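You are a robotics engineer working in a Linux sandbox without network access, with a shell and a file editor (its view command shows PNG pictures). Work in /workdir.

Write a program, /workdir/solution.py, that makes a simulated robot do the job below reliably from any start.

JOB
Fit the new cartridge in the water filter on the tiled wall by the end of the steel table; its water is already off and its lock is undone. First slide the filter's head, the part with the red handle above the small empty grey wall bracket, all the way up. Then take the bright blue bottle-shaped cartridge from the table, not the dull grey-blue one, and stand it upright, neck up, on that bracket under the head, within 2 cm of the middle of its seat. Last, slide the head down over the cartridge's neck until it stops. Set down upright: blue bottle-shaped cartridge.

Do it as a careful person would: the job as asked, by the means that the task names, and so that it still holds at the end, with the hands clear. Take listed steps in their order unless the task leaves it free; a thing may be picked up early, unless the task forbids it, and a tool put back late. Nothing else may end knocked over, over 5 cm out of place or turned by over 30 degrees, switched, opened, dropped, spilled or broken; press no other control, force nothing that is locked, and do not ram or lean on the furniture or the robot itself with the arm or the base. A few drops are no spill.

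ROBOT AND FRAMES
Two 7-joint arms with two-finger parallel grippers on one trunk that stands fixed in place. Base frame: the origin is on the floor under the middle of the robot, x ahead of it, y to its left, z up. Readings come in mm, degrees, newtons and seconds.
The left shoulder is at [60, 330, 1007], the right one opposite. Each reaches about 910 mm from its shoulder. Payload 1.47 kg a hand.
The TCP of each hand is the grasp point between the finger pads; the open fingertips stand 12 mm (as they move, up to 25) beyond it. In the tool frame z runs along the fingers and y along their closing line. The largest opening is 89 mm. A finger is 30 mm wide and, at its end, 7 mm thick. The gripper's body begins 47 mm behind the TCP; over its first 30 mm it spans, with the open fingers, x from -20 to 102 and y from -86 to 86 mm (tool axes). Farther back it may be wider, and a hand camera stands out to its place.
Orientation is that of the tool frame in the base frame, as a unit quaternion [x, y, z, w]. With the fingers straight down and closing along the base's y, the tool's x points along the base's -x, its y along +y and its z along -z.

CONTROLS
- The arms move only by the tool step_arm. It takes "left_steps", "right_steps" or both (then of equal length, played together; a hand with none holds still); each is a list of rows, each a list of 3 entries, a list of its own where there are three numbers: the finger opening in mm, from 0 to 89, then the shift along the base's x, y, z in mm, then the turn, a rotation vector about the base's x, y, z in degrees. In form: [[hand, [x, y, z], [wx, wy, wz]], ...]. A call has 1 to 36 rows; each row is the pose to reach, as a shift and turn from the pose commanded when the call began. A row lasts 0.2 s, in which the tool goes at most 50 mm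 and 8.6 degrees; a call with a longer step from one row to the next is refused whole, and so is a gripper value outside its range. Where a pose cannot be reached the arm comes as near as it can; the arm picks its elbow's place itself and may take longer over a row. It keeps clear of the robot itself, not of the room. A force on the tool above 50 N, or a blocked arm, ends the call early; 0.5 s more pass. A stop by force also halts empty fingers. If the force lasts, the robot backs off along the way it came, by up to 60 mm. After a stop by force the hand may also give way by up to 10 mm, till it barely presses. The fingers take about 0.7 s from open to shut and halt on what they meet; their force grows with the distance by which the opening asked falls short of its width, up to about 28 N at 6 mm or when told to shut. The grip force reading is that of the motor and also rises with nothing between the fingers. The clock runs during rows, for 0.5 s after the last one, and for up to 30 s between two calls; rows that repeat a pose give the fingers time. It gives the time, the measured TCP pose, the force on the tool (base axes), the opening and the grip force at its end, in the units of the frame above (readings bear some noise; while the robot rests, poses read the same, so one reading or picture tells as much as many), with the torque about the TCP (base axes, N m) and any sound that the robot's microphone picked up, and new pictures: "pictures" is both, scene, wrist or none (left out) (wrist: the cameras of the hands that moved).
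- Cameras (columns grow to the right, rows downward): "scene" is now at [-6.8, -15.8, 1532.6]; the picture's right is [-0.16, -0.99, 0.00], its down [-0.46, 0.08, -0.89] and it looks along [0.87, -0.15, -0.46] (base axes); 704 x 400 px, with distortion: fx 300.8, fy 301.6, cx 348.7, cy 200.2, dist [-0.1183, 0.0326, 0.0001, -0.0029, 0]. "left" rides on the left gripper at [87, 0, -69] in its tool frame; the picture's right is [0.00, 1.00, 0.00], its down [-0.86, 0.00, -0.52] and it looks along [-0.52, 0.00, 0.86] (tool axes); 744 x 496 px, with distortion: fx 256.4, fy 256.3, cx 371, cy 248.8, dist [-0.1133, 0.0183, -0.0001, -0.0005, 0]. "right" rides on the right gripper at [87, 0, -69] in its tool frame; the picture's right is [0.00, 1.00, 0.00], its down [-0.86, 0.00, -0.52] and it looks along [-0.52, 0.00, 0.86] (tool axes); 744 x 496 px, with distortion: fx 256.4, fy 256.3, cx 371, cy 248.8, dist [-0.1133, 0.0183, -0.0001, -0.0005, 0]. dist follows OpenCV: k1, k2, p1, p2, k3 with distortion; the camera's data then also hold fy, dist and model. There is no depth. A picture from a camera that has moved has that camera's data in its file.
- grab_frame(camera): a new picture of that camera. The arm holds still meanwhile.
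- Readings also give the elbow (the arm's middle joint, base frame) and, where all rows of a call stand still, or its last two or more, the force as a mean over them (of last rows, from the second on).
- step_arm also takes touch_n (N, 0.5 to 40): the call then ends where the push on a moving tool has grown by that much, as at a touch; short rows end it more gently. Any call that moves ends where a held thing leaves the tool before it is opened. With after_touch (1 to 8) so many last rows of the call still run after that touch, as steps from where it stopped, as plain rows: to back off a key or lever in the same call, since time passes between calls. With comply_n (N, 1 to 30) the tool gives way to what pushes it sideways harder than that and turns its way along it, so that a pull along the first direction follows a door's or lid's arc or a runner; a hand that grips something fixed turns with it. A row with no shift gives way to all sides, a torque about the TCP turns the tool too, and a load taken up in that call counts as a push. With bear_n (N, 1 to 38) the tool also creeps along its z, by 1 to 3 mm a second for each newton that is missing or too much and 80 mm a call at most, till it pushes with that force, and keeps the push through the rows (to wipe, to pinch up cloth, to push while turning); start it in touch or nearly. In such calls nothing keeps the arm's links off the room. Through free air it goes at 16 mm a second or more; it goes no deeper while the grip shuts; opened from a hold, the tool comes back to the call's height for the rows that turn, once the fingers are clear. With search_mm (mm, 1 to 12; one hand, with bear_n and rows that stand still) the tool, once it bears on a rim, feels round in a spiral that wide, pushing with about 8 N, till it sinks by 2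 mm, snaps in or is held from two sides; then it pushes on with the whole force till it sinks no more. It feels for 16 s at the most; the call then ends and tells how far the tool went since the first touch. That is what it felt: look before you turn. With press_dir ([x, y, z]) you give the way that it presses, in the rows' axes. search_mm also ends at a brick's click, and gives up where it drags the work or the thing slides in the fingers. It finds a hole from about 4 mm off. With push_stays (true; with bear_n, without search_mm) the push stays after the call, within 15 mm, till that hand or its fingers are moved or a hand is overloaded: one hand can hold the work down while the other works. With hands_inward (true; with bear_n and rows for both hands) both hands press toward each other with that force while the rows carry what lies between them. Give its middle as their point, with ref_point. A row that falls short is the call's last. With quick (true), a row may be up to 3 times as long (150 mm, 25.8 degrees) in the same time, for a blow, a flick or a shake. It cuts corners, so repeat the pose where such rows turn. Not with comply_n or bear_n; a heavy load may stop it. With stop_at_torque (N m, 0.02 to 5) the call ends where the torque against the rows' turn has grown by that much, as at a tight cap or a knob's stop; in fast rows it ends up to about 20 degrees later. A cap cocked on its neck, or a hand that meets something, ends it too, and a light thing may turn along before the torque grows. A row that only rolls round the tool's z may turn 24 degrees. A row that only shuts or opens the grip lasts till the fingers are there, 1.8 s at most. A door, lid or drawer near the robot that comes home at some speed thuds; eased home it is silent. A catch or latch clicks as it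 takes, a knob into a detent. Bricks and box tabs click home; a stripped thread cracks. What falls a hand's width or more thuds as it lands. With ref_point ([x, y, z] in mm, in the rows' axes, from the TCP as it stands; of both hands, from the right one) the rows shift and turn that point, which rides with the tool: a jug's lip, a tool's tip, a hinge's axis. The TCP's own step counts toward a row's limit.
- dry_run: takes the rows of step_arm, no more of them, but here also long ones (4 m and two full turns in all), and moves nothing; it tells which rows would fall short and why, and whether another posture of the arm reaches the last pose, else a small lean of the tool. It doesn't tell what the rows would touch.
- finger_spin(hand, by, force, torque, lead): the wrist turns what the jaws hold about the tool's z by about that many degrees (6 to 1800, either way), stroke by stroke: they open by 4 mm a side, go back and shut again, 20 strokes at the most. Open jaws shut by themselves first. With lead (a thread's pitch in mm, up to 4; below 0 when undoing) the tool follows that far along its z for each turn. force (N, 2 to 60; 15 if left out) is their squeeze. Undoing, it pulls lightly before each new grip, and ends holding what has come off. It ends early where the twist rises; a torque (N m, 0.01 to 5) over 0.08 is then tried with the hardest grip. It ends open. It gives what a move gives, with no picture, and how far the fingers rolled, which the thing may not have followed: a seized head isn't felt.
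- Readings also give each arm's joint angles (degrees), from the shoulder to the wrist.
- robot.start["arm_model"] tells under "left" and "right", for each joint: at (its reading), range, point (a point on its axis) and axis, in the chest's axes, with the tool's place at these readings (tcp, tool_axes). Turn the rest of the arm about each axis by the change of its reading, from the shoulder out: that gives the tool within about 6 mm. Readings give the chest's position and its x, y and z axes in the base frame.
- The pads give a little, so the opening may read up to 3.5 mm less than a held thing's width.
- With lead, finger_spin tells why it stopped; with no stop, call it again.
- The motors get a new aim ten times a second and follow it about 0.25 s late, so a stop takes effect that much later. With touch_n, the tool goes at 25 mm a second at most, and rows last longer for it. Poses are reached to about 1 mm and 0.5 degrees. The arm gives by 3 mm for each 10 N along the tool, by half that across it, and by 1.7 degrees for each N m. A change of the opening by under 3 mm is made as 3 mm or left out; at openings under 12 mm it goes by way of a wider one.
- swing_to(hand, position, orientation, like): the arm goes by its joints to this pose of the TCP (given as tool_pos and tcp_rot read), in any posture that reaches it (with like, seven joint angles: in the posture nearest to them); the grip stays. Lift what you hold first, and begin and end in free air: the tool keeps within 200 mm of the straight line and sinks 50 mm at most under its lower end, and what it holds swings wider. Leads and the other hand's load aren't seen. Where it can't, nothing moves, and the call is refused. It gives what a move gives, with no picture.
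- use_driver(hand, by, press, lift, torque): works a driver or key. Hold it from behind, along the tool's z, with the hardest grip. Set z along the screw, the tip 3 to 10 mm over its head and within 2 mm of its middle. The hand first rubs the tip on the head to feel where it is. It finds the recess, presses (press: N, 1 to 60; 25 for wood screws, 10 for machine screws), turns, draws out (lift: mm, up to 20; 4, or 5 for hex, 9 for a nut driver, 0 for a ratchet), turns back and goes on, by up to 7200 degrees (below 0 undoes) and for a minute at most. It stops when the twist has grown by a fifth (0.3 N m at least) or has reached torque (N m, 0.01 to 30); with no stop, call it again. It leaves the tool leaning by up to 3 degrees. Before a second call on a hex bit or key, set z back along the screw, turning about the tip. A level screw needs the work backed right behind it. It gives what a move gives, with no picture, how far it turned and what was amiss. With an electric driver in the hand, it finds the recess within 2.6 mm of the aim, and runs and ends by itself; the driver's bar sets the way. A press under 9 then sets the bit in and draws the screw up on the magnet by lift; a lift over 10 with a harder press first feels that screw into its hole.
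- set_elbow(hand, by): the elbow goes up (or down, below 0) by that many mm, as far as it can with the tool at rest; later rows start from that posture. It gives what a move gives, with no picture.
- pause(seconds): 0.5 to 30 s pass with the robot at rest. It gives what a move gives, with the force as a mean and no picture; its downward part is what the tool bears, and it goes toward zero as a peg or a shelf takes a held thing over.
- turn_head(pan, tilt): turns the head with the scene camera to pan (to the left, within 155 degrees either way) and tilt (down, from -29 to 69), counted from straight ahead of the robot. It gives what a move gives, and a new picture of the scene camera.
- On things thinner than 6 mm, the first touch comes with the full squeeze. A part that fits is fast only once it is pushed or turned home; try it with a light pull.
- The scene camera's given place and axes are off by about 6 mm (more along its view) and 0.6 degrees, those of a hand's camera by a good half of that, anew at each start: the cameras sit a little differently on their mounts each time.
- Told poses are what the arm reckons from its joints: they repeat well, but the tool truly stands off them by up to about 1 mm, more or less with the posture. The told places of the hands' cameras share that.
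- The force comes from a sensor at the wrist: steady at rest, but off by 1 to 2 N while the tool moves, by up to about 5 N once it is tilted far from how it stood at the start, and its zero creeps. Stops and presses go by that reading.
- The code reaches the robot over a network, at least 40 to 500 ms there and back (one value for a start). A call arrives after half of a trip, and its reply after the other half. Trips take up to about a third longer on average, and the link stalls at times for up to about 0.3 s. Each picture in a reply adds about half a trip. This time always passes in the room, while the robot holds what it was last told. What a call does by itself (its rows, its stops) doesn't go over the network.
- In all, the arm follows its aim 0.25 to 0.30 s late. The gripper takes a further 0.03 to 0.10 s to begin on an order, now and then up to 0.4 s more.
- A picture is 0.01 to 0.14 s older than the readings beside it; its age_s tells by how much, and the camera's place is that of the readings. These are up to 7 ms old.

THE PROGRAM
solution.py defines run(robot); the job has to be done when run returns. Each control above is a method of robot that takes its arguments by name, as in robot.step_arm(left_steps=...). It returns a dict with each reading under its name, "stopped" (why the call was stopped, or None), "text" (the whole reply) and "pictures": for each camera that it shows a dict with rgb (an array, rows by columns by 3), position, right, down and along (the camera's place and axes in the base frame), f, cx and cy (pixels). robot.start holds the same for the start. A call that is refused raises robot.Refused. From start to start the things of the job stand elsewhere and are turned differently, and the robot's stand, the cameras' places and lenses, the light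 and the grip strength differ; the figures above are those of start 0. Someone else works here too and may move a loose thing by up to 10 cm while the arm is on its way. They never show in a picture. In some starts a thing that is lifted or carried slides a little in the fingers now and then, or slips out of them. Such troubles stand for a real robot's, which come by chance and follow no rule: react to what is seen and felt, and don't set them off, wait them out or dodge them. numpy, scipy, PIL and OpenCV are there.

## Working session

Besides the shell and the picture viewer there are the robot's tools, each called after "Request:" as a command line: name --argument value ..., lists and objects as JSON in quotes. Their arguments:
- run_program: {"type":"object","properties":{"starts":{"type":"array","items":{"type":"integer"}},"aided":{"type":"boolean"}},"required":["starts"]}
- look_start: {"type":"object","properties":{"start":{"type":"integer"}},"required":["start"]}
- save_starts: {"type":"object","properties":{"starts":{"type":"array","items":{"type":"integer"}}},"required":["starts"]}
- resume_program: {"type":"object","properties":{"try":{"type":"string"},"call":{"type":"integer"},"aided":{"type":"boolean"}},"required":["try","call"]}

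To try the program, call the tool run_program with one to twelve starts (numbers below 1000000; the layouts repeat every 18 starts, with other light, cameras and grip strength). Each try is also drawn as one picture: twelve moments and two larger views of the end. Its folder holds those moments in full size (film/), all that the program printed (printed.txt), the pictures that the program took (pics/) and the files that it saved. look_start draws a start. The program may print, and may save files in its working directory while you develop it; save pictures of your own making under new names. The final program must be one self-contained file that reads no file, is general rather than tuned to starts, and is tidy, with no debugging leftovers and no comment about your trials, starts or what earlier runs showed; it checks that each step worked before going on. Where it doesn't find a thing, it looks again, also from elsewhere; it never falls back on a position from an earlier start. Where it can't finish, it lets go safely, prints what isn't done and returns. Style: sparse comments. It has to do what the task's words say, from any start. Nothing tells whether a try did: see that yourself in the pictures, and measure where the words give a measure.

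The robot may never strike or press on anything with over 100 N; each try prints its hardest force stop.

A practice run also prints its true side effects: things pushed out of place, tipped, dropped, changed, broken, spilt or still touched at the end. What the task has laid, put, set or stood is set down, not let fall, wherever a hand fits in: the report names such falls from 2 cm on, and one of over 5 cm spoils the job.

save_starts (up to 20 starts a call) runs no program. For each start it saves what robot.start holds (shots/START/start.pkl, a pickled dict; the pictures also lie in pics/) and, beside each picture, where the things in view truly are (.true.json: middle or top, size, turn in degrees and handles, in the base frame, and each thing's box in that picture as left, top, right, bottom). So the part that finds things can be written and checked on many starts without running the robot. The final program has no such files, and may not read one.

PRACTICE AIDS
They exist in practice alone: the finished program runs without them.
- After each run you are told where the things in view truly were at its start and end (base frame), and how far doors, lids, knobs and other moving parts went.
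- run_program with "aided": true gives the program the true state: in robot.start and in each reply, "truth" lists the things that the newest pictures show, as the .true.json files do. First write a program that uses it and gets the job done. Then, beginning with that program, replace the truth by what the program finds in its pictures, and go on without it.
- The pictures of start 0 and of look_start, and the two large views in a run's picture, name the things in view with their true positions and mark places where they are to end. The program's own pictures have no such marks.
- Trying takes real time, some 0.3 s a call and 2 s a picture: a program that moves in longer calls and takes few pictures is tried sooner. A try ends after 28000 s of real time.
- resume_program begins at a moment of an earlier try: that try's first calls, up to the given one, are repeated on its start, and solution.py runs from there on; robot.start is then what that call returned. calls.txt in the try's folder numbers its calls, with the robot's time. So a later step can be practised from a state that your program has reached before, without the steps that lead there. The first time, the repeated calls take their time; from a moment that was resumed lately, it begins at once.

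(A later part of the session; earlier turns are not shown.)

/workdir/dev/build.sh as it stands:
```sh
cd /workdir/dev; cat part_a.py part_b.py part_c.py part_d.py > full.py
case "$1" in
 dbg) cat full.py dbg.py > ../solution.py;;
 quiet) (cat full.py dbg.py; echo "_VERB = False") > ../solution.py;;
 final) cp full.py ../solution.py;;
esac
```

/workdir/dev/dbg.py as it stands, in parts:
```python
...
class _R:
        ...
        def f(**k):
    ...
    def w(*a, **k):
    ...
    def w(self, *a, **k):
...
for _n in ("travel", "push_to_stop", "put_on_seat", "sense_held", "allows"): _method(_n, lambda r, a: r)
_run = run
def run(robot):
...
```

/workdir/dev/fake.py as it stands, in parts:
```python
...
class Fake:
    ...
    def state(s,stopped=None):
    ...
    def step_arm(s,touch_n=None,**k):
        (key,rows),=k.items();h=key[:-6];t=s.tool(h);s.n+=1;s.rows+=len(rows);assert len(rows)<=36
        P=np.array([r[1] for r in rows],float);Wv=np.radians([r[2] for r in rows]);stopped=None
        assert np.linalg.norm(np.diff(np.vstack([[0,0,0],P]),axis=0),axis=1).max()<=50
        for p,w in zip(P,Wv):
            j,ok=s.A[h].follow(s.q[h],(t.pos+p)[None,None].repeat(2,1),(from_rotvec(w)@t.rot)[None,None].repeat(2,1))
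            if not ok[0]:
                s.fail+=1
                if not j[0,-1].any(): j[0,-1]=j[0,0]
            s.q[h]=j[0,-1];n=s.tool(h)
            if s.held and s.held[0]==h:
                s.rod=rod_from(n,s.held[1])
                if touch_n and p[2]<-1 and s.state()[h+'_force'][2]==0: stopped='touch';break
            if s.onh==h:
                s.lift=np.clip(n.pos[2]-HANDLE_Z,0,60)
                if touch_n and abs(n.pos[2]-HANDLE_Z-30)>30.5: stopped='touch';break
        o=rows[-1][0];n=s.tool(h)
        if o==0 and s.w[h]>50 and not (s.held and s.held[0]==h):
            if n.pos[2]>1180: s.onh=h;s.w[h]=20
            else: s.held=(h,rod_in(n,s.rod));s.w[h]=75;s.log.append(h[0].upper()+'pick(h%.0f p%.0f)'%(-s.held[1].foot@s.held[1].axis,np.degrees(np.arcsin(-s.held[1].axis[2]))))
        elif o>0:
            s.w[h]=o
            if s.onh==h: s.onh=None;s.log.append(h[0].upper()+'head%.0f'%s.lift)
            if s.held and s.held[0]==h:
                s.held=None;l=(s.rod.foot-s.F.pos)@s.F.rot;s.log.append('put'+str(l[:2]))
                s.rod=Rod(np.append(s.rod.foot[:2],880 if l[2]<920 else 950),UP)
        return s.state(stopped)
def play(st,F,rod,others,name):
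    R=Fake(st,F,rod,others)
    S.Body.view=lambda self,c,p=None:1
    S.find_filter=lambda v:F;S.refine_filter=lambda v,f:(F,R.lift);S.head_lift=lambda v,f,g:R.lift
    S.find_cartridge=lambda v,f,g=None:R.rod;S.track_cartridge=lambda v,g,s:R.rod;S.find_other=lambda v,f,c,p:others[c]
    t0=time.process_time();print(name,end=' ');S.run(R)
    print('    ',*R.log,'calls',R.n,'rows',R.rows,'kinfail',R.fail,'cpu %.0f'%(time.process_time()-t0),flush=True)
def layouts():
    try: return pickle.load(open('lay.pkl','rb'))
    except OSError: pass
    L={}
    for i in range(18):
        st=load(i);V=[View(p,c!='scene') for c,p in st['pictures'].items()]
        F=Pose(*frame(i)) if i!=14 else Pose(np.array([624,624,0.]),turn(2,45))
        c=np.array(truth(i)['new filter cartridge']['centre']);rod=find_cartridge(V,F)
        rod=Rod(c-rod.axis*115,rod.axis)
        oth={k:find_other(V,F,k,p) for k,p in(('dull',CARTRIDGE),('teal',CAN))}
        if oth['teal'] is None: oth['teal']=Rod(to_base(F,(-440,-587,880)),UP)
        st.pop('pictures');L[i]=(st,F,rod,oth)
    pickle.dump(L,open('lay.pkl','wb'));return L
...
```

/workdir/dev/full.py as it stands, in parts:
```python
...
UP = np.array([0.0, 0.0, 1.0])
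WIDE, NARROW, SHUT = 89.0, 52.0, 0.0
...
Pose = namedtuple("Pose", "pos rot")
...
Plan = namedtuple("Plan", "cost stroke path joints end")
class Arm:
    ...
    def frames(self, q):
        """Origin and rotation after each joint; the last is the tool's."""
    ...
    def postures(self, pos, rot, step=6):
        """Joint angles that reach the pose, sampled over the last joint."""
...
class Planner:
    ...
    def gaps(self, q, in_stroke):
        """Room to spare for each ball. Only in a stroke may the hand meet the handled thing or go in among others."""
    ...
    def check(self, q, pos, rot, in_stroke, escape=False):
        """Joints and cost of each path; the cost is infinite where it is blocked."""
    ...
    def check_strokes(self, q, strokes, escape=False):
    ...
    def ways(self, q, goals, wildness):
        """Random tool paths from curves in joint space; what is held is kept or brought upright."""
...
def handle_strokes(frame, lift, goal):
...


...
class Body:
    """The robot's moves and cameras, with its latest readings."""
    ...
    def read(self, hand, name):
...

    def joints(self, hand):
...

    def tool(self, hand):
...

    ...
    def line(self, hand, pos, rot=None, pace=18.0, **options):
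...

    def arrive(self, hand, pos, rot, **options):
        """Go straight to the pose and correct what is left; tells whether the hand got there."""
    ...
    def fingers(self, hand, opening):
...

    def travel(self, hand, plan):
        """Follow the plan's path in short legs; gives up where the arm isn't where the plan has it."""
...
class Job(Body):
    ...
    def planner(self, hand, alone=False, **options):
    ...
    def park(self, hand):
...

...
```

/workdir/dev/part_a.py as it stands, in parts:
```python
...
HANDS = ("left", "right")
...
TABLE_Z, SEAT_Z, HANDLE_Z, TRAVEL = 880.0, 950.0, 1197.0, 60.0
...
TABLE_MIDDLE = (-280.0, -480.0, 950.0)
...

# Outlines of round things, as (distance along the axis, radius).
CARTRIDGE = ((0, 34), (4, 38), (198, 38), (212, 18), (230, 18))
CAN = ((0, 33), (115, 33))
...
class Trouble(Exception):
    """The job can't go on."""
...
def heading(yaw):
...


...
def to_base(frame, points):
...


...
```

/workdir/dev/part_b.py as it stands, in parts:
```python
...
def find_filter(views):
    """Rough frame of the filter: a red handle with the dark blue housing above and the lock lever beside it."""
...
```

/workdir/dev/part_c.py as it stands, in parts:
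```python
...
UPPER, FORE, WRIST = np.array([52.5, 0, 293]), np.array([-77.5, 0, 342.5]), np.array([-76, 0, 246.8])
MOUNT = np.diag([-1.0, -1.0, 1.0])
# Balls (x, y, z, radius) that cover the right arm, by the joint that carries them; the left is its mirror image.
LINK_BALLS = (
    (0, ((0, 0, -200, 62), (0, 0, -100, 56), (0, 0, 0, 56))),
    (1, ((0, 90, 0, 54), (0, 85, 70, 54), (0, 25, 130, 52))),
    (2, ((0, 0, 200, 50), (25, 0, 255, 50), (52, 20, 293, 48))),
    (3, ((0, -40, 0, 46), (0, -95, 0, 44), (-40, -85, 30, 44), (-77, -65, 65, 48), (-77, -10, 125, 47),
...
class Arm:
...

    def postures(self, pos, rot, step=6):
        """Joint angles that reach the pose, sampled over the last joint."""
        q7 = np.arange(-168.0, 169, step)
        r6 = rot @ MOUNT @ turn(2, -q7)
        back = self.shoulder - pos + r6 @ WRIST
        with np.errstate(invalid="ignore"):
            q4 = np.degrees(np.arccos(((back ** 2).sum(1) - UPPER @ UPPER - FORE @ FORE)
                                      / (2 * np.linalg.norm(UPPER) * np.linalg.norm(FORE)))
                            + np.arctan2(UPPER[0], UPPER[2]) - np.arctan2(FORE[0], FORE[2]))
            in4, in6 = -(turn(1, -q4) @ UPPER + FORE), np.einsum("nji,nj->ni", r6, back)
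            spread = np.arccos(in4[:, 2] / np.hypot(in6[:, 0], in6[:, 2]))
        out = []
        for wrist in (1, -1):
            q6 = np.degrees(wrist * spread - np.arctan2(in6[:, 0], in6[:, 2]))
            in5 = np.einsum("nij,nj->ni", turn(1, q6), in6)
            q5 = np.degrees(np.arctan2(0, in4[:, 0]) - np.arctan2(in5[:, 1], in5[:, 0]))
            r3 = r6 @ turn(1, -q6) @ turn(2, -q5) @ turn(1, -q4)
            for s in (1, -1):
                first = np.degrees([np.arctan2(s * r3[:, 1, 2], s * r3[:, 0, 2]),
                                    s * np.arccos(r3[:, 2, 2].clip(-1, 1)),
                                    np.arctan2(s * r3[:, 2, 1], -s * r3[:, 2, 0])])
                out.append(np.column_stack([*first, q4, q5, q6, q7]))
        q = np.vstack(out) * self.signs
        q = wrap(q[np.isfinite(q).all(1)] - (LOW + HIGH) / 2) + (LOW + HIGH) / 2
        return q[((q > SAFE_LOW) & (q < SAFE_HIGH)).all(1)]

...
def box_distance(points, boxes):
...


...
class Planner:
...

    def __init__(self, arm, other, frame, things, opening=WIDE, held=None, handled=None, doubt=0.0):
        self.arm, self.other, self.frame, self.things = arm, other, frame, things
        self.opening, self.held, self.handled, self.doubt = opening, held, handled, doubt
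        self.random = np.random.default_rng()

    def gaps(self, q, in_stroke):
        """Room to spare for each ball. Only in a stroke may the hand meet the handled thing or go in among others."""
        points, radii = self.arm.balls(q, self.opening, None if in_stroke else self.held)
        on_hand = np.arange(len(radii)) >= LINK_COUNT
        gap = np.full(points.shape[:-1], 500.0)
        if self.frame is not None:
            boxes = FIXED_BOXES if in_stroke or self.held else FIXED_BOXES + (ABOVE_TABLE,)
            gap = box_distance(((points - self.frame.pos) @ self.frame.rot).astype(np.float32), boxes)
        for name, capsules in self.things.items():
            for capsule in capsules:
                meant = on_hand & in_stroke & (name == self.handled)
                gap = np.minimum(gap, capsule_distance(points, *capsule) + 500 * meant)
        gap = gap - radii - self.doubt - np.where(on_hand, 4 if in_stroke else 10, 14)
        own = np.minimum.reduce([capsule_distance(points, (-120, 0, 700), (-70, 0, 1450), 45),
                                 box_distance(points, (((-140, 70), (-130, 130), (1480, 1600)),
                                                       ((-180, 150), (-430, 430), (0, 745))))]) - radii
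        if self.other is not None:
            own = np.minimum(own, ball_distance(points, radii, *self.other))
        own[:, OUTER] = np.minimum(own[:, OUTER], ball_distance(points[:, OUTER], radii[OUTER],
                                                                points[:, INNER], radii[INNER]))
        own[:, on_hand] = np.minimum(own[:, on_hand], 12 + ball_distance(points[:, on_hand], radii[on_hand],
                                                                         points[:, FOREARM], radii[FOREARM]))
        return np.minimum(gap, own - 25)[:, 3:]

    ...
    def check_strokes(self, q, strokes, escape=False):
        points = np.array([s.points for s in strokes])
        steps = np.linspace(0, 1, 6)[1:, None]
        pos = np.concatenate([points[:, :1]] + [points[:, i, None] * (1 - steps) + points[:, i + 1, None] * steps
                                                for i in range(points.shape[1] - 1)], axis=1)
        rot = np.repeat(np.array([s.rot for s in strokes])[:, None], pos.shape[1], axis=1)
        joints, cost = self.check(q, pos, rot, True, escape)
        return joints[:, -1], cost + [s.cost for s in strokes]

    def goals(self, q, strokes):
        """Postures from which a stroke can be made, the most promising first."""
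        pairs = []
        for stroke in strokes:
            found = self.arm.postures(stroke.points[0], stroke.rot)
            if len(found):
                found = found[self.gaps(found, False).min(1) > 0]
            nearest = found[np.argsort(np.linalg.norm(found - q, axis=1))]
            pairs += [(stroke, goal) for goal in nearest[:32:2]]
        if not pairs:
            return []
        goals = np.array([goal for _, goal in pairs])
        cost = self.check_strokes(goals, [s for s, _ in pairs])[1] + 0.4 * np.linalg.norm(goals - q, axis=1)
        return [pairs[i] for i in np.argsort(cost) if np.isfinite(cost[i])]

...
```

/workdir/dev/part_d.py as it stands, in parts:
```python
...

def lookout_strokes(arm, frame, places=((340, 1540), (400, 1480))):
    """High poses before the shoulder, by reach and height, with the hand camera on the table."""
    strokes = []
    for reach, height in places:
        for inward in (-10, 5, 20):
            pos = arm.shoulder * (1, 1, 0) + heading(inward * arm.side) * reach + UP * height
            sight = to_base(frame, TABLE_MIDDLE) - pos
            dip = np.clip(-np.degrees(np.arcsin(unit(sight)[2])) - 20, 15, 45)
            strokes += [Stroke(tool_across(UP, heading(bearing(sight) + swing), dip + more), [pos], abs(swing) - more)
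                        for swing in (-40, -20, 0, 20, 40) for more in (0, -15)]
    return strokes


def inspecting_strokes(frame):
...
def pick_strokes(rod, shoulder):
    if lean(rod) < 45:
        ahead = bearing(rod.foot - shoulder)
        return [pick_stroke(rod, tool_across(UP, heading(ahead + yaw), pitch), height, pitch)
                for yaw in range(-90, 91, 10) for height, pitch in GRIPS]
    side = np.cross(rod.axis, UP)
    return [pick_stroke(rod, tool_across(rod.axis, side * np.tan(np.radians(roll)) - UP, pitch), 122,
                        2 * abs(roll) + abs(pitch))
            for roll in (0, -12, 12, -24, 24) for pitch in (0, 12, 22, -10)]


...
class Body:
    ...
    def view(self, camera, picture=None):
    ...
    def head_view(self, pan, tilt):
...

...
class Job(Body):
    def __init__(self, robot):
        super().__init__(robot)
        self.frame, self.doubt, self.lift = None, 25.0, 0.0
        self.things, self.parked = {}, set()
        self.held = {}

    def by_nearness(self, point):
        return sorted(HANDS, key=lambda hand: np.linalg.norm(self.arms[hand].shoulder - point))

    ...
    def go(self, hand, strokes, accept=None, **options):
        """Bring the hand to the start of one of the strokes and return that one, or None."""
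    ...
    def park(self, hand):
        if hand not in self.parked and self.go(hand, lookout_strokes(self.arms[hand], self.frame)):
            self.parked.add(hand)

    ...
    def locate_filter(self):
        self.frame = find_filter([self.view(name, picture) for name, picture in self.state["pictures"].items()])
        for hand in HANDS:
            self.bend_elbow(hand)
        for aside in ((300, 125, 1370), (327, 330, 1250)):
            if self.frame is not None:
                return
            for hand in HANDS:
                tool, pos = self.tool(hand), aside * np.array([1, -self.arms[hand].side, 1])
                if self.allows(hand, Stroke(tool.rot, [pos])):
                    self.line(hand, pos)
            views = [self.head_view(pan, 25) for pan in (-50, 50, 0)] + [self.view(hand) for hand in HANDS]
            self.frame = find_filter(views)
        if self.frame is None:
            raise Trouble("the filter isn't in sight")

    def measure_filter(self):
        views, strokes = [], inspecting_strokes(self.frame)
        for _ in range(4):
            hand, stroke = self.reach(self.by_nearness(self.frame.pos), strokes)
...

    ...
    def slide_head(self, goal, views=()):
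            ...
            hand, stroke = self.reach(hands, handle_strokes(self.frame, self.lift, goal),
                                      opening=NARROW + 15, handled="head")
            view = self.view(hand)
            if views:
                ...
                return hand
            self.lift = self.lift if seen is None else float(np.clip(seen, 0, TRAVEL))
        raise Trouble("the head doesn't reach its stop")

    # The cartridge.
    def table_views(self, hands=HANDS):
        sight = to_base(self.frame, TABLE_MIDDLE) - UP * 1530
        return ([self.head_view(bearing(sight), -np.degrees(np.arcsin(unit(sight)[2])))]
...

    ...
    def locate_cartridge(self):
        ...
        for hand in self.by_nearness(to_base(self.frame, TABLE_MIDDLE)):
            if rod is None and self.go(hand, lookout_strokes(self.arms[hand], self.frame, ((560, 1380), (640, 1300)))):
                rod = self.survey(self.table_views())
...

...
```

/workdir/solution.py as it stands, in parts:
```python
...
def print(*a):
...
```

```bash
cd /workdir; grep -v camera_shift runs/009_start1/log.txt | sed -n '10,42p' | cut -c1-125; echo; grep -v camera_shift runs/009_start3/log.txt | sed -n '12,34p' | cut -c1-125; echo; cat runs/009_start14/log.txt | cut -c1-130;  ls runs/009_start14/pics | grep png | tr '\n' ' '
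```

```text
  #6 refine_filter: ('[623.7 554.4] yaw 45.1 ERR[0.8 1.2]', np.float64(0.0))
#6 t16.9 cpu3 park right 
    #7 t20.9 l n8 d[ -4.9  81.2 -39.9] tnNone p[506.2, 437.7, 1197.0] F[1.4, -0.1, 0.6] w88.9  
#7 t20.9 cpu4 travel left True
  #8 refine_filter: ('[624.7 554.3] yaw 45.1 ERR[1.4 0.5]', np.float64(0.0))
  #8 head_lift: (np.float64(-1.7285753708719582), -0.0)
    #9 t22.2 l n2 d[ 1.3 -0.9 -1.7] tnNone p[507.6, 436.6, 1195.2] F[1.3, 0.1, 0.6] w52.0  
    #10 t26.4 l n18 d[56.4 56.8  0.1] tn10.0 p[563.7, 493.6, 1195.6] F[1.2, -0.1, 0.5] w52.0  
    #11 t28.2 l n4 d[0 0 0] tnNone p[563.8, 493.0, 1195.4] F[2.8, -1.4, 0.6] w20.0  
    #12 t30.4 l n8 d[ 0.  0. 30.] tn40.0 p[563.8, 493.2, 1196.7] F[8.5, -3.3, -21.1] w20.0  
    #13 t33.2 l n8 d[ 0.  0. 30.] tn22.299999999999997 p[564.1, 493.1, 1212.0] F[5.6, -1.3, -7.7] w20.0 in row 8 (left hand):
    #14 t35.4 l n8 d[ 0.  0. 30.] tn35.7 p[564.1, 493.0, 1213.4] F[9.9, -3.2, -22.4] w20.0  
    #15 t38.1 l n8 d[ 0.  0. 30.] tn21.0 p[564.1, 492.9, 1222.3] F[5.1, -1.6, -7.9] w20.0 in row 8 (left hand): the arm was b
    #16 t40.1 l n7 d[ 0.   0.  27.8] tn35.5 p[564.2, 493.0, 1223.2] F[8.0, -4.1, -21.6] w20.0  
    #17 t48.5 l n36 d[ 0.  0. 55.] tn8.799999999999997 p[564.6, 493.2, 1230.5] F[6.3, -2.5, -7.1] w20.0 in row 36 (left hand)
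    #18 t56.8 l n36 d[ 0.  0. 55.] tn31.3 p[565.3, 493.2, 1233.0] F[6.1, -2.0, -7.0] w20.0 in row 36 (left hand): the arm was
    #19 t65.1 l n36 d[ 0.  0. 55.] tn36.4 p[566.3, 493.1, 1235.2] F[6.0, -2.1, -6.3] w20.0 in row 36 (left hand): the arm was
    #20 t66.1 l n2 d[ 0.   0.  -2.8] tnNone p[566.2, 493.1, 1235.1] F[7.2, -1.4, -3.6] w20.0  
    #21 t67.2 l n2 d[ 0.   0.  -1.7] tnNone p[566.2, 493.1, 1235.1] F[7.2, -1.4, -2.0] w20.0  
#21 t67.2 cpu4 push_to_stop left 61.72857537087202 False
    #22 t69.4 l n4 d[0 0 0] tnNone p[566.3, 493.0, 1235.0] F[1.0, -0.2, 0.7] w51.5  
    #23 t72.0 l n10 d[-58.8 -56.2   0. ] tnNone p[506.2, 437.2, 1230.7] F[1.2, 0.0, 0.8] w51.5  
    #24 t73.8 l n4 d[0 0 0] tnNone p[506.2, 437.3, 1230.7] F[1.3, -0.1, 0.7] w88.9  
  #25 head_lift: (np.float64(24.839204459006407), 28.7)
#25 t73.8 cpu5 park right 
    #26 t78.4 l n10 d[ 1.3 -0.5 -8.9] tnNone p[507.6, 436.0, 1222.4] F[1.2, 0.2, 0.5] w88.9  
#26 t78.4 cpu6 travel left True
  #27 head_lift: (np.float64(27.541572570879644), 28.7)
    #28 t79.7 l n2 d[-0.1  0.8  2.1] tnNone p[507.6, 437.0, 1224.2] F[1.2, 0.2, 0.5] w52.0  
    #29 t83.7 l n17 d[56.4 56.4  0.3] tn10.0 p[563.9, 493.8, 1223.8] F[1.2, 0.2, 0.5] w52.0  
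    #30 t85.6 l n4 d[0 0 0] tnNone p[564.1, 493.4, 1223.8] F[2.9, -0.6, 0.7] w20.0  
    #31 t87.6 l n7 d[ 0.   0.  25.5] tn40.0 p[564.2, 493.3, 1225.5] F[1.8, -3.4, -21.1] w20.0  
    #32 t89.9 l n6 d[ 0.   0.  23.8] tn22.2 p[564.5, 493.2, 1226.4] F[4.0, -1.2, -4.5] w20.0 in row 6 (left hand): the arm wa

    #9 t28.8 l n11 d[   6.4 -120.2  -16.8] tnNone p[651.7, -8.0, 1236.8] F[0.2, -0.2, -0.1] w88.8  
#9 t28.8 cpu2 travel left True
  #10 refine_filter: ('[883.9  49.3] yaw 0.0 ERR[ 1.9 -0.7]', np.float64(0.0))
#10 t28.8 cpu3 park right 
    #11 t33.8 l n8 d[ 66.2  57.3 -39.8] tnNone p[718.0, 49.4, 1197.1] F[0.0, -0.2, -0.2] w88.8  
#11 t33.8 cpu4 travel left True
  #12 refine_filter: ('[884.   49.1] yaw 0.0 ERR[ 2.  -0.9]', np.float64(0.0))
  #12 head_lift: (np.float64(-1.2486893601358526), -0.0)
    #13 t35.6 l n2 d[ 0.  -0.3 -1.3] tnNone p[718.0, 49.0, 1196.2] F[0.2, -0.2, -0.3] w52.0  
    #14 t40.0 l n18 d[80.   0.1 -0.4] tn10.0 p[797.9, 49.2, 1195.1] F[0.0, -0.2, -0.2] w52.0  
    #15 t42.0 l n4 d[0 0 0] tnNone p[797.8, 49.3, 1195.1] F[-0.1, -0.8, -0.2] w20.0  
    #16 t44.5 l n8 d[ 0.  0. 30.] tn40.0 p[797.8, 49.2, 1196.7] F[-4.1, 0.9, -20.8] w20.0  
    #17 t47.4 l n8 d[ 0.  0. 30.] tn23.4 p[797.7, 49.0, 1198.5] F[-0.1, -0.1, -4.1] w20.0 in row 8 (left hand): the arm was b
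    #18 t49.9 l n8 d[ 0.  0. 30.] tn40.0 p[797.8, 48.9, 1199.6] F[-5.1, 0.5, -20.5] w20.0  
    #19 t52.8 l n8 d[ 0.  0. 30.] tn23.7 p[798.1, 49.0, 1201.0] F[-1.0, -0.7, -3.6] w20.0 in row 8 (left hand): the arm was b
    #20 t55.3 l n8 d[ 0.  0. 30.] tn40.0 p[798.4, 48.8, 1202.4] F[-1.7, -2.1, -20.4] w20.0  
    #21 t63.8 l n36 d[ 0.  0. 55.] tn8.400000000000002 p[798.9, 48.7, 1205.1] F[-0.8, -2.5, -6.5] w20.0 in row 36 (left hand)
    #22 t72.3 l n36 d[ 0.  0. 55.] tn30.3 p[799.6, 48.2, 1207.4] F[-1.4, -1.4, -4.0] w20.0 in row 36 (left hand): the arm was
    #23 t80.8 l n36 d[ 0.  0. 55.] tn40.0 p[800.7, 47.5, 1209.9] F[0.0, -1.0, -2.9] w20.0 in row 36 (left hand): the arm was 
#23 t80.8 cpu5 push_to_stop left 61.24868936013581 False
    #24 t82.8 l n4 d[0 0 0] tnNone p[800.6, 47.5, 1209.8] F[0.0, 0.0, -0.1] w51.2  
    #25 t85.6 l n10 d[-82.6   1.6   0. ] tnNone p[717.5, 49.4, 1209.8] F[0.3, -0.1, -0.3] w51.2  
    #26 t87.6 l n4 d[0 0 0] tnNone p[717.6, 49.5, 1210.2] F[0.1, 0.0, -0.3] w88.8  

  #None camera_shift: [-3.1  1.5 -4.4]
  #None camera_shift: [-3.1 -2.7 -0.5]
  #None find_filter: None
#None t0.0 cpu1 allows left False
#None t0.0 cpu1 allows right False
  #4 camera_shift: [-3.1 -2.7 -0.5]
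  #5 camera_shift: [-3.1  1.5 -4.4]
  #5 find_filter: None
#5 t6.7 cpu2 allows left True
    #6 t10.9 l n12 d[ 144.5   67.4 -111.1] tnNone p[327.0, 330.0, 1250.0] F[-0.1, -0.1, 0.0] w88.8  
#6 t10.9 cpu2 allows right True
    #7 t12.2 r n3 d[ 0.2 -0.1 20.1] tnNone p[326.9, -330.1, 1249.3] F[0.1, -0.2, -0.4] w88.8  
  #11 camera_shift: [-2.7 -2.6 -0.4]
  #12 camera_shift: [-3.1  1.4 -3.6]
  #12 find_filter: None
Stopped: the filter isn't in sight. Not done: slide the head up; stand the cartridge on the bracket; slide the head down.
000_left.png 000_right.png 000_scene.png 001_scene.png 002_scene.png 003_scene.png 004_left.png 005_right.png 009_scene.png 010_scene.png 011_scene.png 012_left.png 013_right.png 
```

```bash
cd /workdir/dev; sed -n 12,18p ../runs/009_start3/calls.txt; cat full.py > ../solution.py; cat >> ../solution.py <<'EOF'

np.set_printoptions(precision=1, suppress=True, linewidth=200)
def run(robot):
    B=Body(robot);h='left';B.opening[h]=0
    def show(t): print(t,B.state['clock'],B.tool(h).pos,'F',B.read(h,'force'),'M',B.state[h+'_moment'],'q',B.joints(h),'pitch %.1f'%np.degrees(np.arcsin(B.tool(h).rot[2,2])),(B.state['stopped'] or '')[:260])
    show('start')
    for k in range(7):
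        B.line(h,B.tool(h).pos+UP*6,pace=4);show('plain+6')
    print([l for l in B.state['text'].split('\n') if 'right' not in l][-6:])
    B.state=robot.step_arm(left_steps=[[0,[0,0,0],[0,0,0]]]*20,bear_n=30,press_dir=[0,0,1]);show('bear')
    print(B.state['text'][:200])
EOF
```

```text
12 34.1 s grab_frame
13 35.6 s step_arm
14 40.0 s step_arm
15 42.0 s step_arm
16 44.5 s step_arm
17 47.4 s step_arm
18 49.9 s step_arm
```

Request:
resume_program --try "009_start3" --call 15

```text
start 3: the program ran to its end; ended at 58 s after 8 calls; force stops 0; side effects: water filter head is still touched; picture: runs/010_start3/film.png
truly, at the start (base frame, mm): filter head middle [868.0, 50.0, 1205.0], slid to -0.0 (shut 0.0, open 60.0); new filter cartridge middle [531.0, -405.0, 917.0], turned 43.0 degrees; water filter seat top [882.0, 50.0, 950.0], turned -90.0 degrees
truly, at the end (base frame, mm): filter head middle [868.0, 50.0, 1205.0], slid to 0.6 (shut 0.0, open 60.0); new filter cartridge middle [531.0, -405.0, 917.0], turned 43.0 degrees; water filter seat top [882.0, 50.0, 950.0], turned -90.0 degrees; filter head lock middle [877.0, -32.0, 1219.0], turned to 90.0 degrees (shut 0.0, open 90.0); water filter flush button middle [825.0, 50.0, 1325.0], slid to -0.0 (shut 0.0, open 4.0); measuring jug middle [800.0, 274.0, 1025.0], turned -90.0 degrees
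truly, parts that move: filter head slides from 0 (shut) to 60 (open) mm: -0 at the start, -0 to 0.6 on the way, 0.6 at the end; water filter flush button slides from 0 (shut) to 4 (open) mm: -0 at the start, -0 to -0 on the way, -0 at the end; filter head lock turns from 0 (shut) to 90 (open) degrees: 90 at the start, 90 to 90 on the way, 90 at the end
start 42.0 [ 798.    49.1 1195.2] F [-0.1 -0.8 -0.2] M [0.02, -0.04, 0.37] q [  39.8   30.4  -23.9   73.8 -113.1   20.1  127.2] pitch 0.2 
plain+6 43.5 [ 798.    49.  1195.6] F [ -1.4   0.  -11.1] M [0.0, 0.17, 0.39] q [  39.5   30.2  -23.7   73.7 -110.7   19.5  124.7] pitch -0.8 
plain+6 44.9 [ 797.8   49.1 1195.8] F [ -2.7  -0.7 -17. ] M [-0.06, 0.37, 0.29] q [  39.2   30.2  -23.5   73.6 -109.    19.   122.8] pitch -1.4 
plain+6 46.3 [ 797.8   49.1 1196.1] F [ -3.8  -0.1 -21.1] M [-0.04, 0.4, -0.02] q [  39.    30.1  -23.3   73.5 -107.5   18.6  121. ] pitch -1.9 
plain+6 47.7 [ 797.7   48.9 1196.7] F [ -3.   -1.2 -20.9] M [-0.1, 0.42, 0.1] q [  38.7   30.   -23.1   73.4 -106.2   18.3  119.5] pitch -2.4 
plain+6 49.1 [ 797.7   48.9 1197. ] F [ -2.5  -2.  -21.4] M [-0.12, 0.38, -0.11] q [  38.5   30.   -22.9   73.3 -104.6   18.   117.7] pitch -2.9 
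plain+6 51.1 [ 797.8   49.1 1197.4] F [ 3.2 -3.  -6.6] M [-0.06, 0.14, -0.26] q [  37.9   29.9  -22.3   73.2 -102.5   17.6  115.2] pitch -3.6 stopped in row 3 (left hand): the arm was blocked (hand on something outside); the commanded pose is now the measured one
plain+6 52.5 [ 797.8   49.1 1197.6] F [  1.6  -2.9 -11.8] M [-0.06, 0.18, 0.08] q [  37.6   29.8  -22.    73.2 -101.    17.4  113.6] pitch -4.1 
['left_elbow: [221.1, 231.0, 1237.0]', "left joints allow a turn about the tool's z of: [290.0, -60.0]", 'chest position: [0.3, 0.0, 1007.0]', 'chest axes: [[1.0, 0.0, -0.0004], [0.0, 1.0, 0.0001], [0.0004, -0.0001, 1.0]]', 'head pan, tilt: [-9.7, 38.9]', 'stops so far: 1']
bear 57.8 [ 798.1   48.9 1200.5] F [ 2.  -4.3 -6.4] M [-0.01, 0.13, 0.09] q [ 33.9  29.2 -17.2  72.9 -84.6  17.   94.1] pitch -9.5 stopped in row 20 (left hand): the arm was blocked (hand on something outside); the commanded pose is now the measured one
clock: 57.8
left_tool_pos: [798.1, 48.9, 1200.5]
left_tcp_rot: [0.763, -0.013, 0.646, -0.012]
left_force: [2.0, -4.3, -6.4]
left_mean force: [-1.88, -4.3, -20.92]
left_moment: [-0.01, 0.13, 0.09]
left
```

```bash
cd /workdir; for i in 7 9 17; do grep -B7 push_to_stop runs/009_start$i/log.txt | grep " d\[ *0\. *0\. " | cut -c1-105 | sed 's/^ *//'; echo; done; cd dev; cat > tq.py <<'EOF'
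from full import *
np.set_printoptions(precision=1, suppress=True, linewidth=200)
MASSES=((1,1.87,(0,17,129)),(2,1.64,(47,25,285)),(3,1.73,(-70,-12,116)),(4,1.32,(0,-16,-26)),(5,1.33,(-65,-21,33)),(6,1.1,(5,0,-105)))
def torques(arm,q,force):
    fr=arm.frames(q);loads=[(j,fr[j].pos+fr[j].rot@(np.array(c)*(1,arm.side,1)),-9.81*m*UP) for j,m,c in MASSES]+[(6,fr[6].pos,np.array(force,float))]
    return np.stack([sum((np.cross(p-f.pos,w)*f.rot[...,1 if j%2 else 2]).sum(-1) for k,p,w in loads if k>=j) for j,f in enumerate(fr)],-1)/1000
if __name__=='__main__':
    A=Arm('left',[0,0,1007])
    print(torques(A,np.array([38.5,30,-22.9,73.3,-104.6,18,117.7]),[-2.5,-2,-21.4]))
    print(torques(A,np.array([33.9,29.2,-17.2,72.9,-84.6,17,94.1]),[-1.9,-4.3,-21]))
    print(torques(A,np.array([-89.7,-38.7,94,106.6,10.9,-15.2,28.1]),[-3.6,0,-24]))
EOF
python3 tq.py
```

```text
#15 t39.3 l n8 d[ 0.  0. 30.] tn40.0 p[645.4, 50.2, 1219.2] F[3.4, -4.2, -15.6] w20.1  
#16 t41.8 l n8 d[ 0.  0. 30.] tn28.200000000000003 p[645.5, 49.9, 1249.1] F[-1.8, -2.1, -15.9] w20.1 
#17 t45.5 l n36 d[ 0.  0. 55.] tn8.0 p[645.4, 50.0, 1254.8] F[4.1, -5.1, -9.6] w20.1 in row 15 (left 
#18 t46.8 l n2 d[ 0.   0.  -3.9] tnNone p[645.4, 50.0, 1254.6] F[3.4, -5.6, -4.3] w20.1  
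#19 t48.0 l n2 d[ 0.   0.  -1.8] tnNone p[645.4, 50.0, 1254.5] F[2.8, -3.8, -1.8] w20.1  
#61 t137.4 r n8 d[  0.   0. -30.] tn40.0 p[645.5, 50.4, 1237.3] F[3.5, -0.9, 10.5] w20.1  
#62 t139.8 r n8 d[  0.   0. -30.] tn33.1 p[645.7, 50.6, 1206.4] F[-0.3, -3.9, 10.6] w20.1  
#63 t143.5 r n36 d[  0.   0. -55.] tn8.0 p[645.5, 50.4, 1195.4] F[-1.1, -4.3, -0.9] w20.1 in row 15 (

#14 t39.2 l n8 d[ 0.  0. 30.] tn40.0 p[797.1, -0.4, 1223.1] F[-0.9, -0.6, -11.5] w20.0  
#15 t41.6 l n7 d[ 0.   0.  27.3] tn33.9 p[797.0, -0.3, 1251.3] F[-2.3, -1.0, -11.7] w20.0  
#16 t43.9 l n36 d[ 0.  0. 55.] tn7.999999999999998 p[797.1, -0.5, 1255.2] F[-1.6, -0.2, -10.8] w20.0 
#17 t45.1 l n2 d[ 0.   0.  -3.8] tnNone p[797.1, -0.5, 1255.0] F[1.3, -1.0, -2.8] w20.0  
#89 t201.7 r n8 d[  0.   0. -30.] tn40.0 p[796.3, -0.2, 1233.7] F[1.9, 4.1, 8.0] w20.0  
#90 t203.9 r n7 d[  0.    0.  -29.5] tn36.8 p[796.3, -0.1, 1205.4] F[1.6, 4.2, 7.9] w20.0  
#91 t207.3 r n36 d[  0.   0. -55.] tn8.099999999999998 p[796.3, -0.2, 1195.6] F[-1.6, 2.0, 1.2] w20.0

#14 t38.7 l n8 d[ 0.  0. 30.] tn40.0 p[796.8, 50.0, 1225.6] F[-0.9, -1.4, -10.1] w20.1  
#15 t40.7 l n6 d[ 0.   0.  24.4] tn34.4 p[796.7, 49.8, 1249.4] F[-1.3, -1.4, -10.3] w20.1  
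#16 t43.2 l n36 d[ 0.  0. 55.] tn8.0 p[796.6, 50.0, 1255.6] F[0.0, -1.8, -10.3] w20.1 in row 9 (left 
#17 t44.4 l n2 d[ 0.   0.  -3.9] tnNone p[796.6, 50.0, 1255.3] F[0.5, -2.0, -0.4] w20.1  
#93 t212.6 l n8 d[  0.   0. -30.] tn40.0 p[796.5, 49.8, 1233.7] F[2.2, -3.1, 6.3] w20.1  
#94 t214.7 l n7 d[  0.    0.  -29.6] tn37.2 p[796.4, 50.0, 1204.6] F[2.7, -0.7, 6.4] w20.1  
#95 t217.7 l n36 d[  0.   0. -55.] tn8.0 p[796.3, 49.8, 1195.8] F[-0.2, -1.1, -0.2] w20.1 in row 11 (

[-2.2 46.7 -7.1 29.2  1.  -3.9  0. ]
[-3.7 47.3 -6.7 29.2  1.  -1.4  0. ]
[ -0.8 -21.  -22.6  24.2   2.2   6.8   0. ]
```

```bash
cd /workdir/dev; cat full.py > ../solution.py; cat >> ../solution.py <<'EOF'

import pickle
np.set_printoptions(precision=1, suppress=True, linewidth=200)
def run(robot):
    J=Job(robot);h='left';J.opening[h]=NARROW;rng=np.random.default_rng(1)
    p=J.tool(h).pos
    J.frame=Pose(np.array([882.,50,0]),np.eye(3));J.doubt=0;J.lift=60.
    J.fingers(h,WIDE);out=[]
    for k in range(14):
        h='left' if k<9 else 'right'
        if k==9: J.park('left')
        strokes=handle_strokes(J.frame,60,59);P=J.planner(h,opening=67,handled='head');q=J.joints(h)
        pairs=[(s,g) for s in strokes for g in P.arm.postures(s.points[0],s.rot) if P.gaps(g[None],False).min()>0]
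        plan=None
        for _ in range(30):
            s,g=pairs[rng.integers(len(pairs))]
            pos,rot=P.ways(q,np.array([g]*200),35);j,c=P.check(q,pos,rot,False,True);ok=np.flatnonzero(np.isfinite(c))
            if not len(ok): continue
            ok=ok[np.isfinite(P.check_strokes(j[ok,-1],[s]*len(ok))[1])]
            if not len(ok): continue
            i=ok[np.argmin(np.linalg.norm(j[ok,-1]-g,axis=1))];plan=Plan(0,s,Pose(pos[i],rot[i]),j[i],None);break
        if plan is None or not J.travel(h,plan): continue
        J.opening[h]=NARROW
        if not J.arrive(h,s.points[1],s.rot,pace=8): J.line(h,s.points[0]);continue
        rest=J.read(h,'force');J.fingers(h,SHUT);rec=[]
        for n in range(8):
            st=J.line(h,J.tool(h).pos+UP*6,pace=4)
            if st: break
            rec.append((J.joints(h),J.read(h,'force')-rest,J.read(h,'moment')))
            if rec[-1][1][2]<-36: break
        out.append((h,rec));print(h,J.joints(h).round(),[round(-r[1][2]) for r in rec],bool(st))
        for n in range(5):
            load=(rest-J.read(h,'force'))[2]
            if load>3: J.line(h,J.tool(h).pos-UP*0.3*load)
        J.fingers(h,NARROW);J.line(h,s.points[0],s.rot,pace=10);J.line(h,s.points[0],s.rot,pace=10);J.fingers(h,WIDE)
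    pickle.dump(out,open('log.pkl','wb'))
EOF
grep -v camera_shift ../runs/009_start17/log.txt | grep -A3 push_to_stop | head -4 | cut -c1-100
```

```text
#17 t44.4 cpu5 push_to_stop left 61.79452560180334 True
    #18 t48.0 l n4 d[0 0 0] tnNone p[796.6, 49.6, 1254.2] F[-0.4, -1.8, -0.5] w52.4  
    #19 t50.5 l n9 d[-79.6  -0.4   0. ] tnNone p[717.4, 49.4, 1250.8] F[-0.5, -0.9, -0.7] w52.4  
    #20 t52.7 l n4 d[0 0 0] tnNone p[717.5, 49.3, 1250.8] F[-0.3, -1.0, -0.9] w88.7  
```

Request:
resume_program --try "009_start17" --call 19

```text
start 17: the program ran to its end; ended at 619 s after 270 calls; force stops 0; side effects: none; picture: runs/011_start17/film.png
truly, at the start (base frame, mm): filter head middle [868.0, 50.0, 1205.0], slid to -0.0 (shut 0.0, open 60.0); new filter cartridge middle [757.0, -301.0, 995.0], turned -93.0 degrees; water filter seat top [882.0, 50.0, 950.0], turned -90.0 degrees
truly, at the end (base frame, mm): filter head middle [868.0, 50.0, 1265.0], slid to 60.0 (shut 0.0, open 60.0); new filter cartridge middle [757.0, -301.0, 995.0], turned -93.0 degrees; water filter seat top [882.0, 50.0, 950.0], turned -90.0 degrees; water filter flush button middle [825.0, 50.0, 1325.0], slid to -0.0 (shut 0.0, open 4.0); filter head lock middle [877.0, -32.0, 1219.0], turned to 90.0 degrees (shut 0.0, open 90.0); measuring jug middle [800.0, 274.0, 1025.0], turned -90.0 degrees; water filter valve middle [883.0, -43.0, 1570.0], turned to -0.0 degrees (shut 0.0, open 90.0)
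truly, parts that move: filter head slides from 0 (shut) to 60 (open) mm: -0 at the start, -0 to 60 on the way, 60 at the end; water filter flush button slides from 0 (shut) to 4 (open) mm: -0 at the start, -0 to -0 on the way, -0 at the end; filter head lock turns from 0 (shut) to 90 (open) degrees: 90 at the start, 90 to 90 on the way, 90 at the end; water filter valve turns from 0 (shut) to 90 (open) degrees: -0 at the start, -0 to -0 on the way, -0 at the end
left [-129.  -34.  135.   70.  -68.   10.   71.] [7, 14, 20, 25, 26, 26] True
left [-130.  -36.  138.   62.  -25.   27.   30.] [7, 12, 18, 24, 25, 26] True
left [-113.  -74.   85.   72.   49.    4.   73.] [7, 15, 23, 28, 30, 33, 34] True
left [-117.  -57.   95.   79.  -22.  -23.   35.] [10, 22, 29, 36, 39] False
left [-115.  -50.  108.   73.   23.    2.   23.] [8, 15, 20, 26, 32, 35, 36, 37] False
left [-116.  -61.  103.   72.   40.  -11.   17.] [8, 14, 21, 27, 33, 34, 35, 35] False
left [-115.  -47.  108.   77.  -12.   -2.   11.] [6, 14, 20, 27, 34, 40] False
left [-117.  -56.   96.   79.  -20.  -23.   30.] [9, 17, 24, 32, 39] False
left [-115.  -47.  108.   77.  -18.   -2.   15.] [7, 16, 22, 29, 36, 41] False
right [ 57.  54. -64.  52. -14.  14.  80.] [8, 15, 23, 30, 33, 32, 32] True
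right [ 61.  63. -82.  58. -13.  -0.  54.] [7, 15, 20, 27, 30, 32, 32] True
right [ 61.  74. -92.  54.  44.   4.  13.] [7, 12, 20, 27, 30, 30, 29] True
right [-118.  -69.   94.   57.   24.    1.   26.] [8, 16, 22, 29, 30, 29, 30] True
right [-119.  -77.   80.   53.   30.   12.   73.] [6, 15, 23, 29, 30, 32, 32] True
```

```bash
cd /workdir/dev; cat > tq2.py <<'EOF'
from tq import *
import pickle
out=pickle.load(open('../runs/011_start17/log.pkl','rb'))
for h,rec in out:
    A=Arm(h,[0,0,1007]);q,F,M=rec[-1];sat=len(rec)>2 and rec[-2][1][2]-F[2]<2.5
    print(h[0],'SAT' if sat else '   ',q.round(),F,torques(A,q,F))
EOF
python3 tq2.py
```

```text
l SAT [-130.  -34.  135.   69.  -71.   10.   74.] [-15.7   1.5 -26.5] [ -3.3 -44.5 -13.2  29.2   2.3  -1.3   0. ]
l SAT [-130.  -36.  138.   62.  -27.   26.   31.] [-17.6   1.8 -26.5] [ -3.6 -45.1 -13.3  28.9  -0.7   6.3   0. ]
l SAT [-113.  -75.   84.   72.   48.    5.   75.] [-32.2  10.3 -34.4] [ -1.4 -43.5 -29.9  10.3   0.3   7.5  -0. ]
l     [-117.  -57.   95.   79.  -22.  -23.   35.] [-15.1   5.1 -38.8] [ -0.5 -47.7 -29.7  20.    8.2   0.9   0. ]
l SAT [-115.  -50.  108.   73.   23.    2.   23.] [ -8.2   4.4 -36.6] [  1.  -46.7 -26.9  27.2   0.9  10.3   0. ]
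l SAT [-116.  -61.  103.   72.   40.  -11.   17.] [ -9.    7.2 -35.4] [  2.8 -47.1 -29.1  21.8   0.6   9.    0. ]
l     [-115.  -47.  108.   77.  -12.   -2.   11.] [-19.5   5.9 -40.1] [ -1.1 -46.6 -26.7  29.2   3.9   6.6   0. ]
l     [-117.  -56.   96.   79.  -20.  -23.   30.] [-18.4   4.7 -38.8] [ -1.7 -47.3 -29.4  20.3   8.    1.1   0. ]
l     [-115.  -47.  108.   77.  -18.   -2.   15.] [-19.    3.5 -40.8] [ -2.7 -47.6 -27.7  28.8   4.3   5.4   0. ]
r SAT [ 58.  55. -65.  53. -14.  14.  81.] [-25.1 -15.6 -32.5] [-2.  49.8 17.6 24.6 -1.1  6.5  0. ]
r SAT [ 62.  64. -83.  59. -13.  -1.  55.] [-17.9  -9.8 -31.9] [-0.4 50.5 23.7 14.9 -3.7  2.2 -0. ]
r SAT [ 61.  74. -92.  54.  45.   4.  12.] [-19.  -12.9 -29.1] [-2.3 49.1 23.2  8.9 -0.7  6.6 -0. ]
r SAT [-118.  -70.   93.   58.   24.    0.   26.] [-20.3  -9.3 -29.8] [  0.9 -49.4  24.   10.4  -2.    5.2  -0. ]
r SAT [-119.  -78.   79.   54.   30.   12.   74.] [-26.9 -17.8 -31.6] [ -2.9 -49.4  23.3   5.8  -0.9   6.4   0. ]
```

```bash
cd /workdir/dev; python3 - <<'EOF'
s=open('part_a.py').read()
s=s.replace('''
# Outlines of round things''','''# Where the arms don't go, in the base frame, as long as the room is unknown.
BLIND_BOXES = (((500, 3000), (-3000, 3000), (0, 3000)), ((220, 3000), (-3000, 3000), (0, 1130)),
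               ((-3000, 3000), (490, 3000), (0, 3000)), ((-3000, 3000), (-3000, -490), (0, 3000)))

# Outlines of round things''')
open('part_a.py','w').write(s)

s=open('part_c.py').read()
s=s.replace('''MOUNT = np.diag([-1.0, -1.0, 1.0])
''','''MOUNT = np.diag([-1.0, -1.0, 1.0])
TORQUE_LIMITS = np.array([49.3, 49.3, 29.3, 29.2, 29.3, 19.3, 19.3])
# Joint that carries it, weight and centre of each link of the right arm.
LINK_WEIGHTS = ((1, 18.3, (0, 17, 129)), (2, 16.1, (47, 25, 285)), (3, 17.0, (-70, -12, 116)),
                (4, 12.9, (0, -16, -26)), (5, 13.0, (-65, -21, 33)), (6, 10.8, (5, 0, -105)))
''')
s=s.replace('''    def postures(self''','''    def strength(self, q):
        """The largest upward push of the tool before a joint runs out of torque."""
        frames, most = self.frames(q), []
        centres = [(j, weight, frames[j].pos + frames[j].rot @ (np.array(centre) * (1, self.side, 1)))
                   for j, weight, centre in LINK_WEIGHTS]
        for j, frame in enumerate(frames):
            lever = np.cross(UP, frame.rot[..., 1 if j % 2 else 2]) / 1000
            own = sum(weight * ((centre - frame.pos) * lever).sum(-1) for k, weight, centre in centres if k >= j)
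            per_newton = ((frames[6].pos - frame.pos) * lever).sum(-1)
            most.append((TORQUE_LIMITS[j] - np.sign(per_newton) * own) / (np.abs(per_newton) + 1e-6))
        return np.min(most, axis=0)

    def postures(self''')
s=s.replace('''opening=WIDE, held=None, handled=None, doubt=0.0):''','''opening=WIDE, held=None, handled=None, doubt=0.0, push=16.0):''')
s=s.replace('''        self.opening, self.held, self.handled, self.doubt = opening, held, handled, doubt
''','''        self.opening, self.held, self.handled, self.doubt, self.push = opening, held, handled, doubt, push
''')
s=s.replace('''        gap = np.full(points.shape[:-1], 500.0)
        if self.frame is not None:
''','''        if self.frame is None:
            gap = box_distance(points, BLIND_BOXES)
        else:
''')
s=s.replace('''        return joints[:, -1], cost + [s.cost for s in strokes]
''','''        return joints[:, -1], cost + self.weakness(joints[:, pos.shape[1] // 2]) + [s.cost for s in strokes]

    def weakness(self, q):
        return 25 * (self.push - self.arm.strength(q)).clip(0)
''')
s=s.replace('''            nearest = found[np.argsort(np.linalg.norm(found - q, axis=1))]
            pairs += [(stroke, goal) for goal in nearest[:32:2]]
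''','''            best = found[np.argsort(0.4 * np.linalg.norm(found - q, axis=1) + self.weakness(found))]
            pairs += [(stroke, goal) for goal in best[:32:2]]
''')
open('part_c.py','w').write(s)

s=open('part_d.py').read()
s=s.replace('''def lookout_strokes(arm, frame, places=((340, 1540), (400, 1480))):
    """High poses before the shoulder, by reach and height, with the hand camera on the table."""
''','''def lookout_strokes(arm, target, places=((340, 1540), (400, 1480))):
    """High poses before the shoulder, by reach and height, with the hand camera on the target."""
''').replace("sight = to_base(frame, TABLE_MIDDLE) - pos\n","sight = target - pos\n")
s=s.replace("self.go(hand, lookout_strokes(self.arms[hand], self.frame))","self.go(hand, lookout_strokes(self.arms[hand], self.table()))")
s=s.replace("lookout_strokes(self.arms[hand], self.frame, ((560","lookout_strokes(self.arms[hand], self.table(), ((560")
s=s.replace("to_base(self.frame, TABLE_MIDDLE)","self.table()")
s=s.replace('''    def by_nearness(self, point):''','''    def table(self):
        return to_base(self.frame, TABLE_MIDDLE)

    def by_nearness(self, point):''')
old=s[s.index("        for aside in ((300, 125, 1370)"):s.index("        if self.frame is None:\n            raise Trouble(\"the filter isn't")]
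s=s.replace(old,'''        for place in ((320, 1540), (300, 1400)):
            if self.frame is not None:
                return
            for hand in HANDS:
                arm = self.arms[hand]
                self.go(hand, lookout_strokes(arm, arm.shoulder + heading(0) * 800, [place]))
            views = [self.head_view(pan, 25) for pan in (-70, 70, 35, -35, 0)]
            self.frame = find_filter(views + [self.view(hand) for hand in HANDS])
''')
s=s.replace("self.frame, self.doubt, self.lift = None, 25.0, 0.0","self.frame, self.doubt, self.lift = None, 0.0, 0.0")
s=s.replace('''        views, strokes = [], inspecting_strokes(self.frame)
''','''        views, strokes, self.doubt = [], inspecting_strokes(self.frame), 25.0
''')
s=s.replace('''                                      opening=NARROW + 15, handled="head")
''','''                                      opening=NARROW + 15, handled="head", push=44 if goal else 0)
''')
s=s.replace('''            self.lift = self.lift if seen is None else float(np.clip(seen, 0, TRAVEL))
''','''            self.lift = self.lift if seen is None else float(np.clip(seen, 0, TRAVEL))
            hands.reverse()
''')
s=s.replace('''            for roll in (0, -12, 12, -24, 24) for pitch in (0, 12, 22, -10)]''','''            for roll in (0, -12, 12, -24, 24, -36, 36) for pitch in (0, 12, 22, 32, -10, -22, -34)]''')
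open('part_d.py','w').write(s)
s=open('dbg.py').read()
s=s.replace('''_run = run''','''_pts = Job.push_to_stop
def _p(self, hand, d):
    q = self.joints(hand); print("# strength", hand, q.round(), self.arms[hand].strength(q).round(1)); return _pts(self, hand, d)
Job.push_to_stop = _p
_run = run''')
open('dbg.py','w').write(s)
s=open('fake.py').read()
s=s.replace("if n.pos[2]>1180: s.onh=h;s.w[h]=20","if n.pos[2]>1180: s.onh=h;s.w[h]=20;s.log.append('S%.0f'%s.A[h].strength(s.q[h]))")
s=s.replace("S.find_filter=lambda v:F;","S.find_filter=lambda v:F if len(v)>1 or not os.environ.get('BLIND') else None;")
s=s.replace("np.array([624,624,0.])","np.array([659,659,0.])")
open('fake.py','w').write(s)
EOF
rm lay.pkl; sh build.sh dbg; python3 -c "import fake; fake.layouts()"
cat > runfake.sh <<'EOF'
a=(); b=(); i=0; for x in "$@"; do if (( i++ % 2 )); then a+=($x); else b+=($x); fi; done
python3 fake.py ${a[@]} > /tmp/f1.txt 2>&1 & python3 fake.py ${b[@]} > /tmp/f2.txt 2>&1; wait
cat /tmp/f1.txt /tmp/f2.txt | sed 's/Done: the cartridge stands on the bracket and the head is down./OK/; s/Not done.*//; s/put\[ *-\?0\. *-\?0\.\]/SEAT/' | tr '\n' ' ' | sed 's/\(cpu [0-9]*\) /\1\n/g; s/  */ /g' | cut -c1-210
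EOF
BLIND=1 bash runfake.sh $(seq 0 17); bash runfake.sh 100 104 111 126
```

```text
1 Traceback (most recent call last): File "/workdir/dev/fake.py", line 82, in <module> play(st,F,rod,oth,a) ~~~~^^^^^^^^^^^^^^^^ File "/workdir/dev/fake.py", line 55, in play t0=time.process_time();print(name,e
104(L14 [-183. -382.] lying 45) Traceback (most recent call last): File "/workdir/dev/fake.py", line 82, in <module> play(st,F,rod,oth,a) ~~~~^^^^^^^^^^^^^^^^ File "/workdir/dev/fake.py", line 55, in play t0=ti
```

```bash
cd /workdir/dev; tail -12 /tmp/f1.txt
```

```text
  File "/workdir/dev/full.py", line 1291, in run
    job.fit_cartridge()
    ~~~~~~~~~~~~~~~~~^^
  File "/workdir/dev/full.py", line 1266, in fit_cartridge
    if self.put_on_seat(hand):
       ~~~~~~~~~~~~~~~~^^^^^^
  File "/workdir/dev/full.py", line 1244, in put_on_seat
    rod = self.see_on_seat(hand)
  File "/workdir/dev/full.py", line 1256, in see_on_seat
    view.blockers += [(to_base(self.frame, (x, 0, z)), r) for x, r in ((0, 38), (-50, 16), (-72, 15), (-94, 15))]
    ^^^^^^^^^^^^^
AttributeError: 'int' object has no attribute 'blockers'
```

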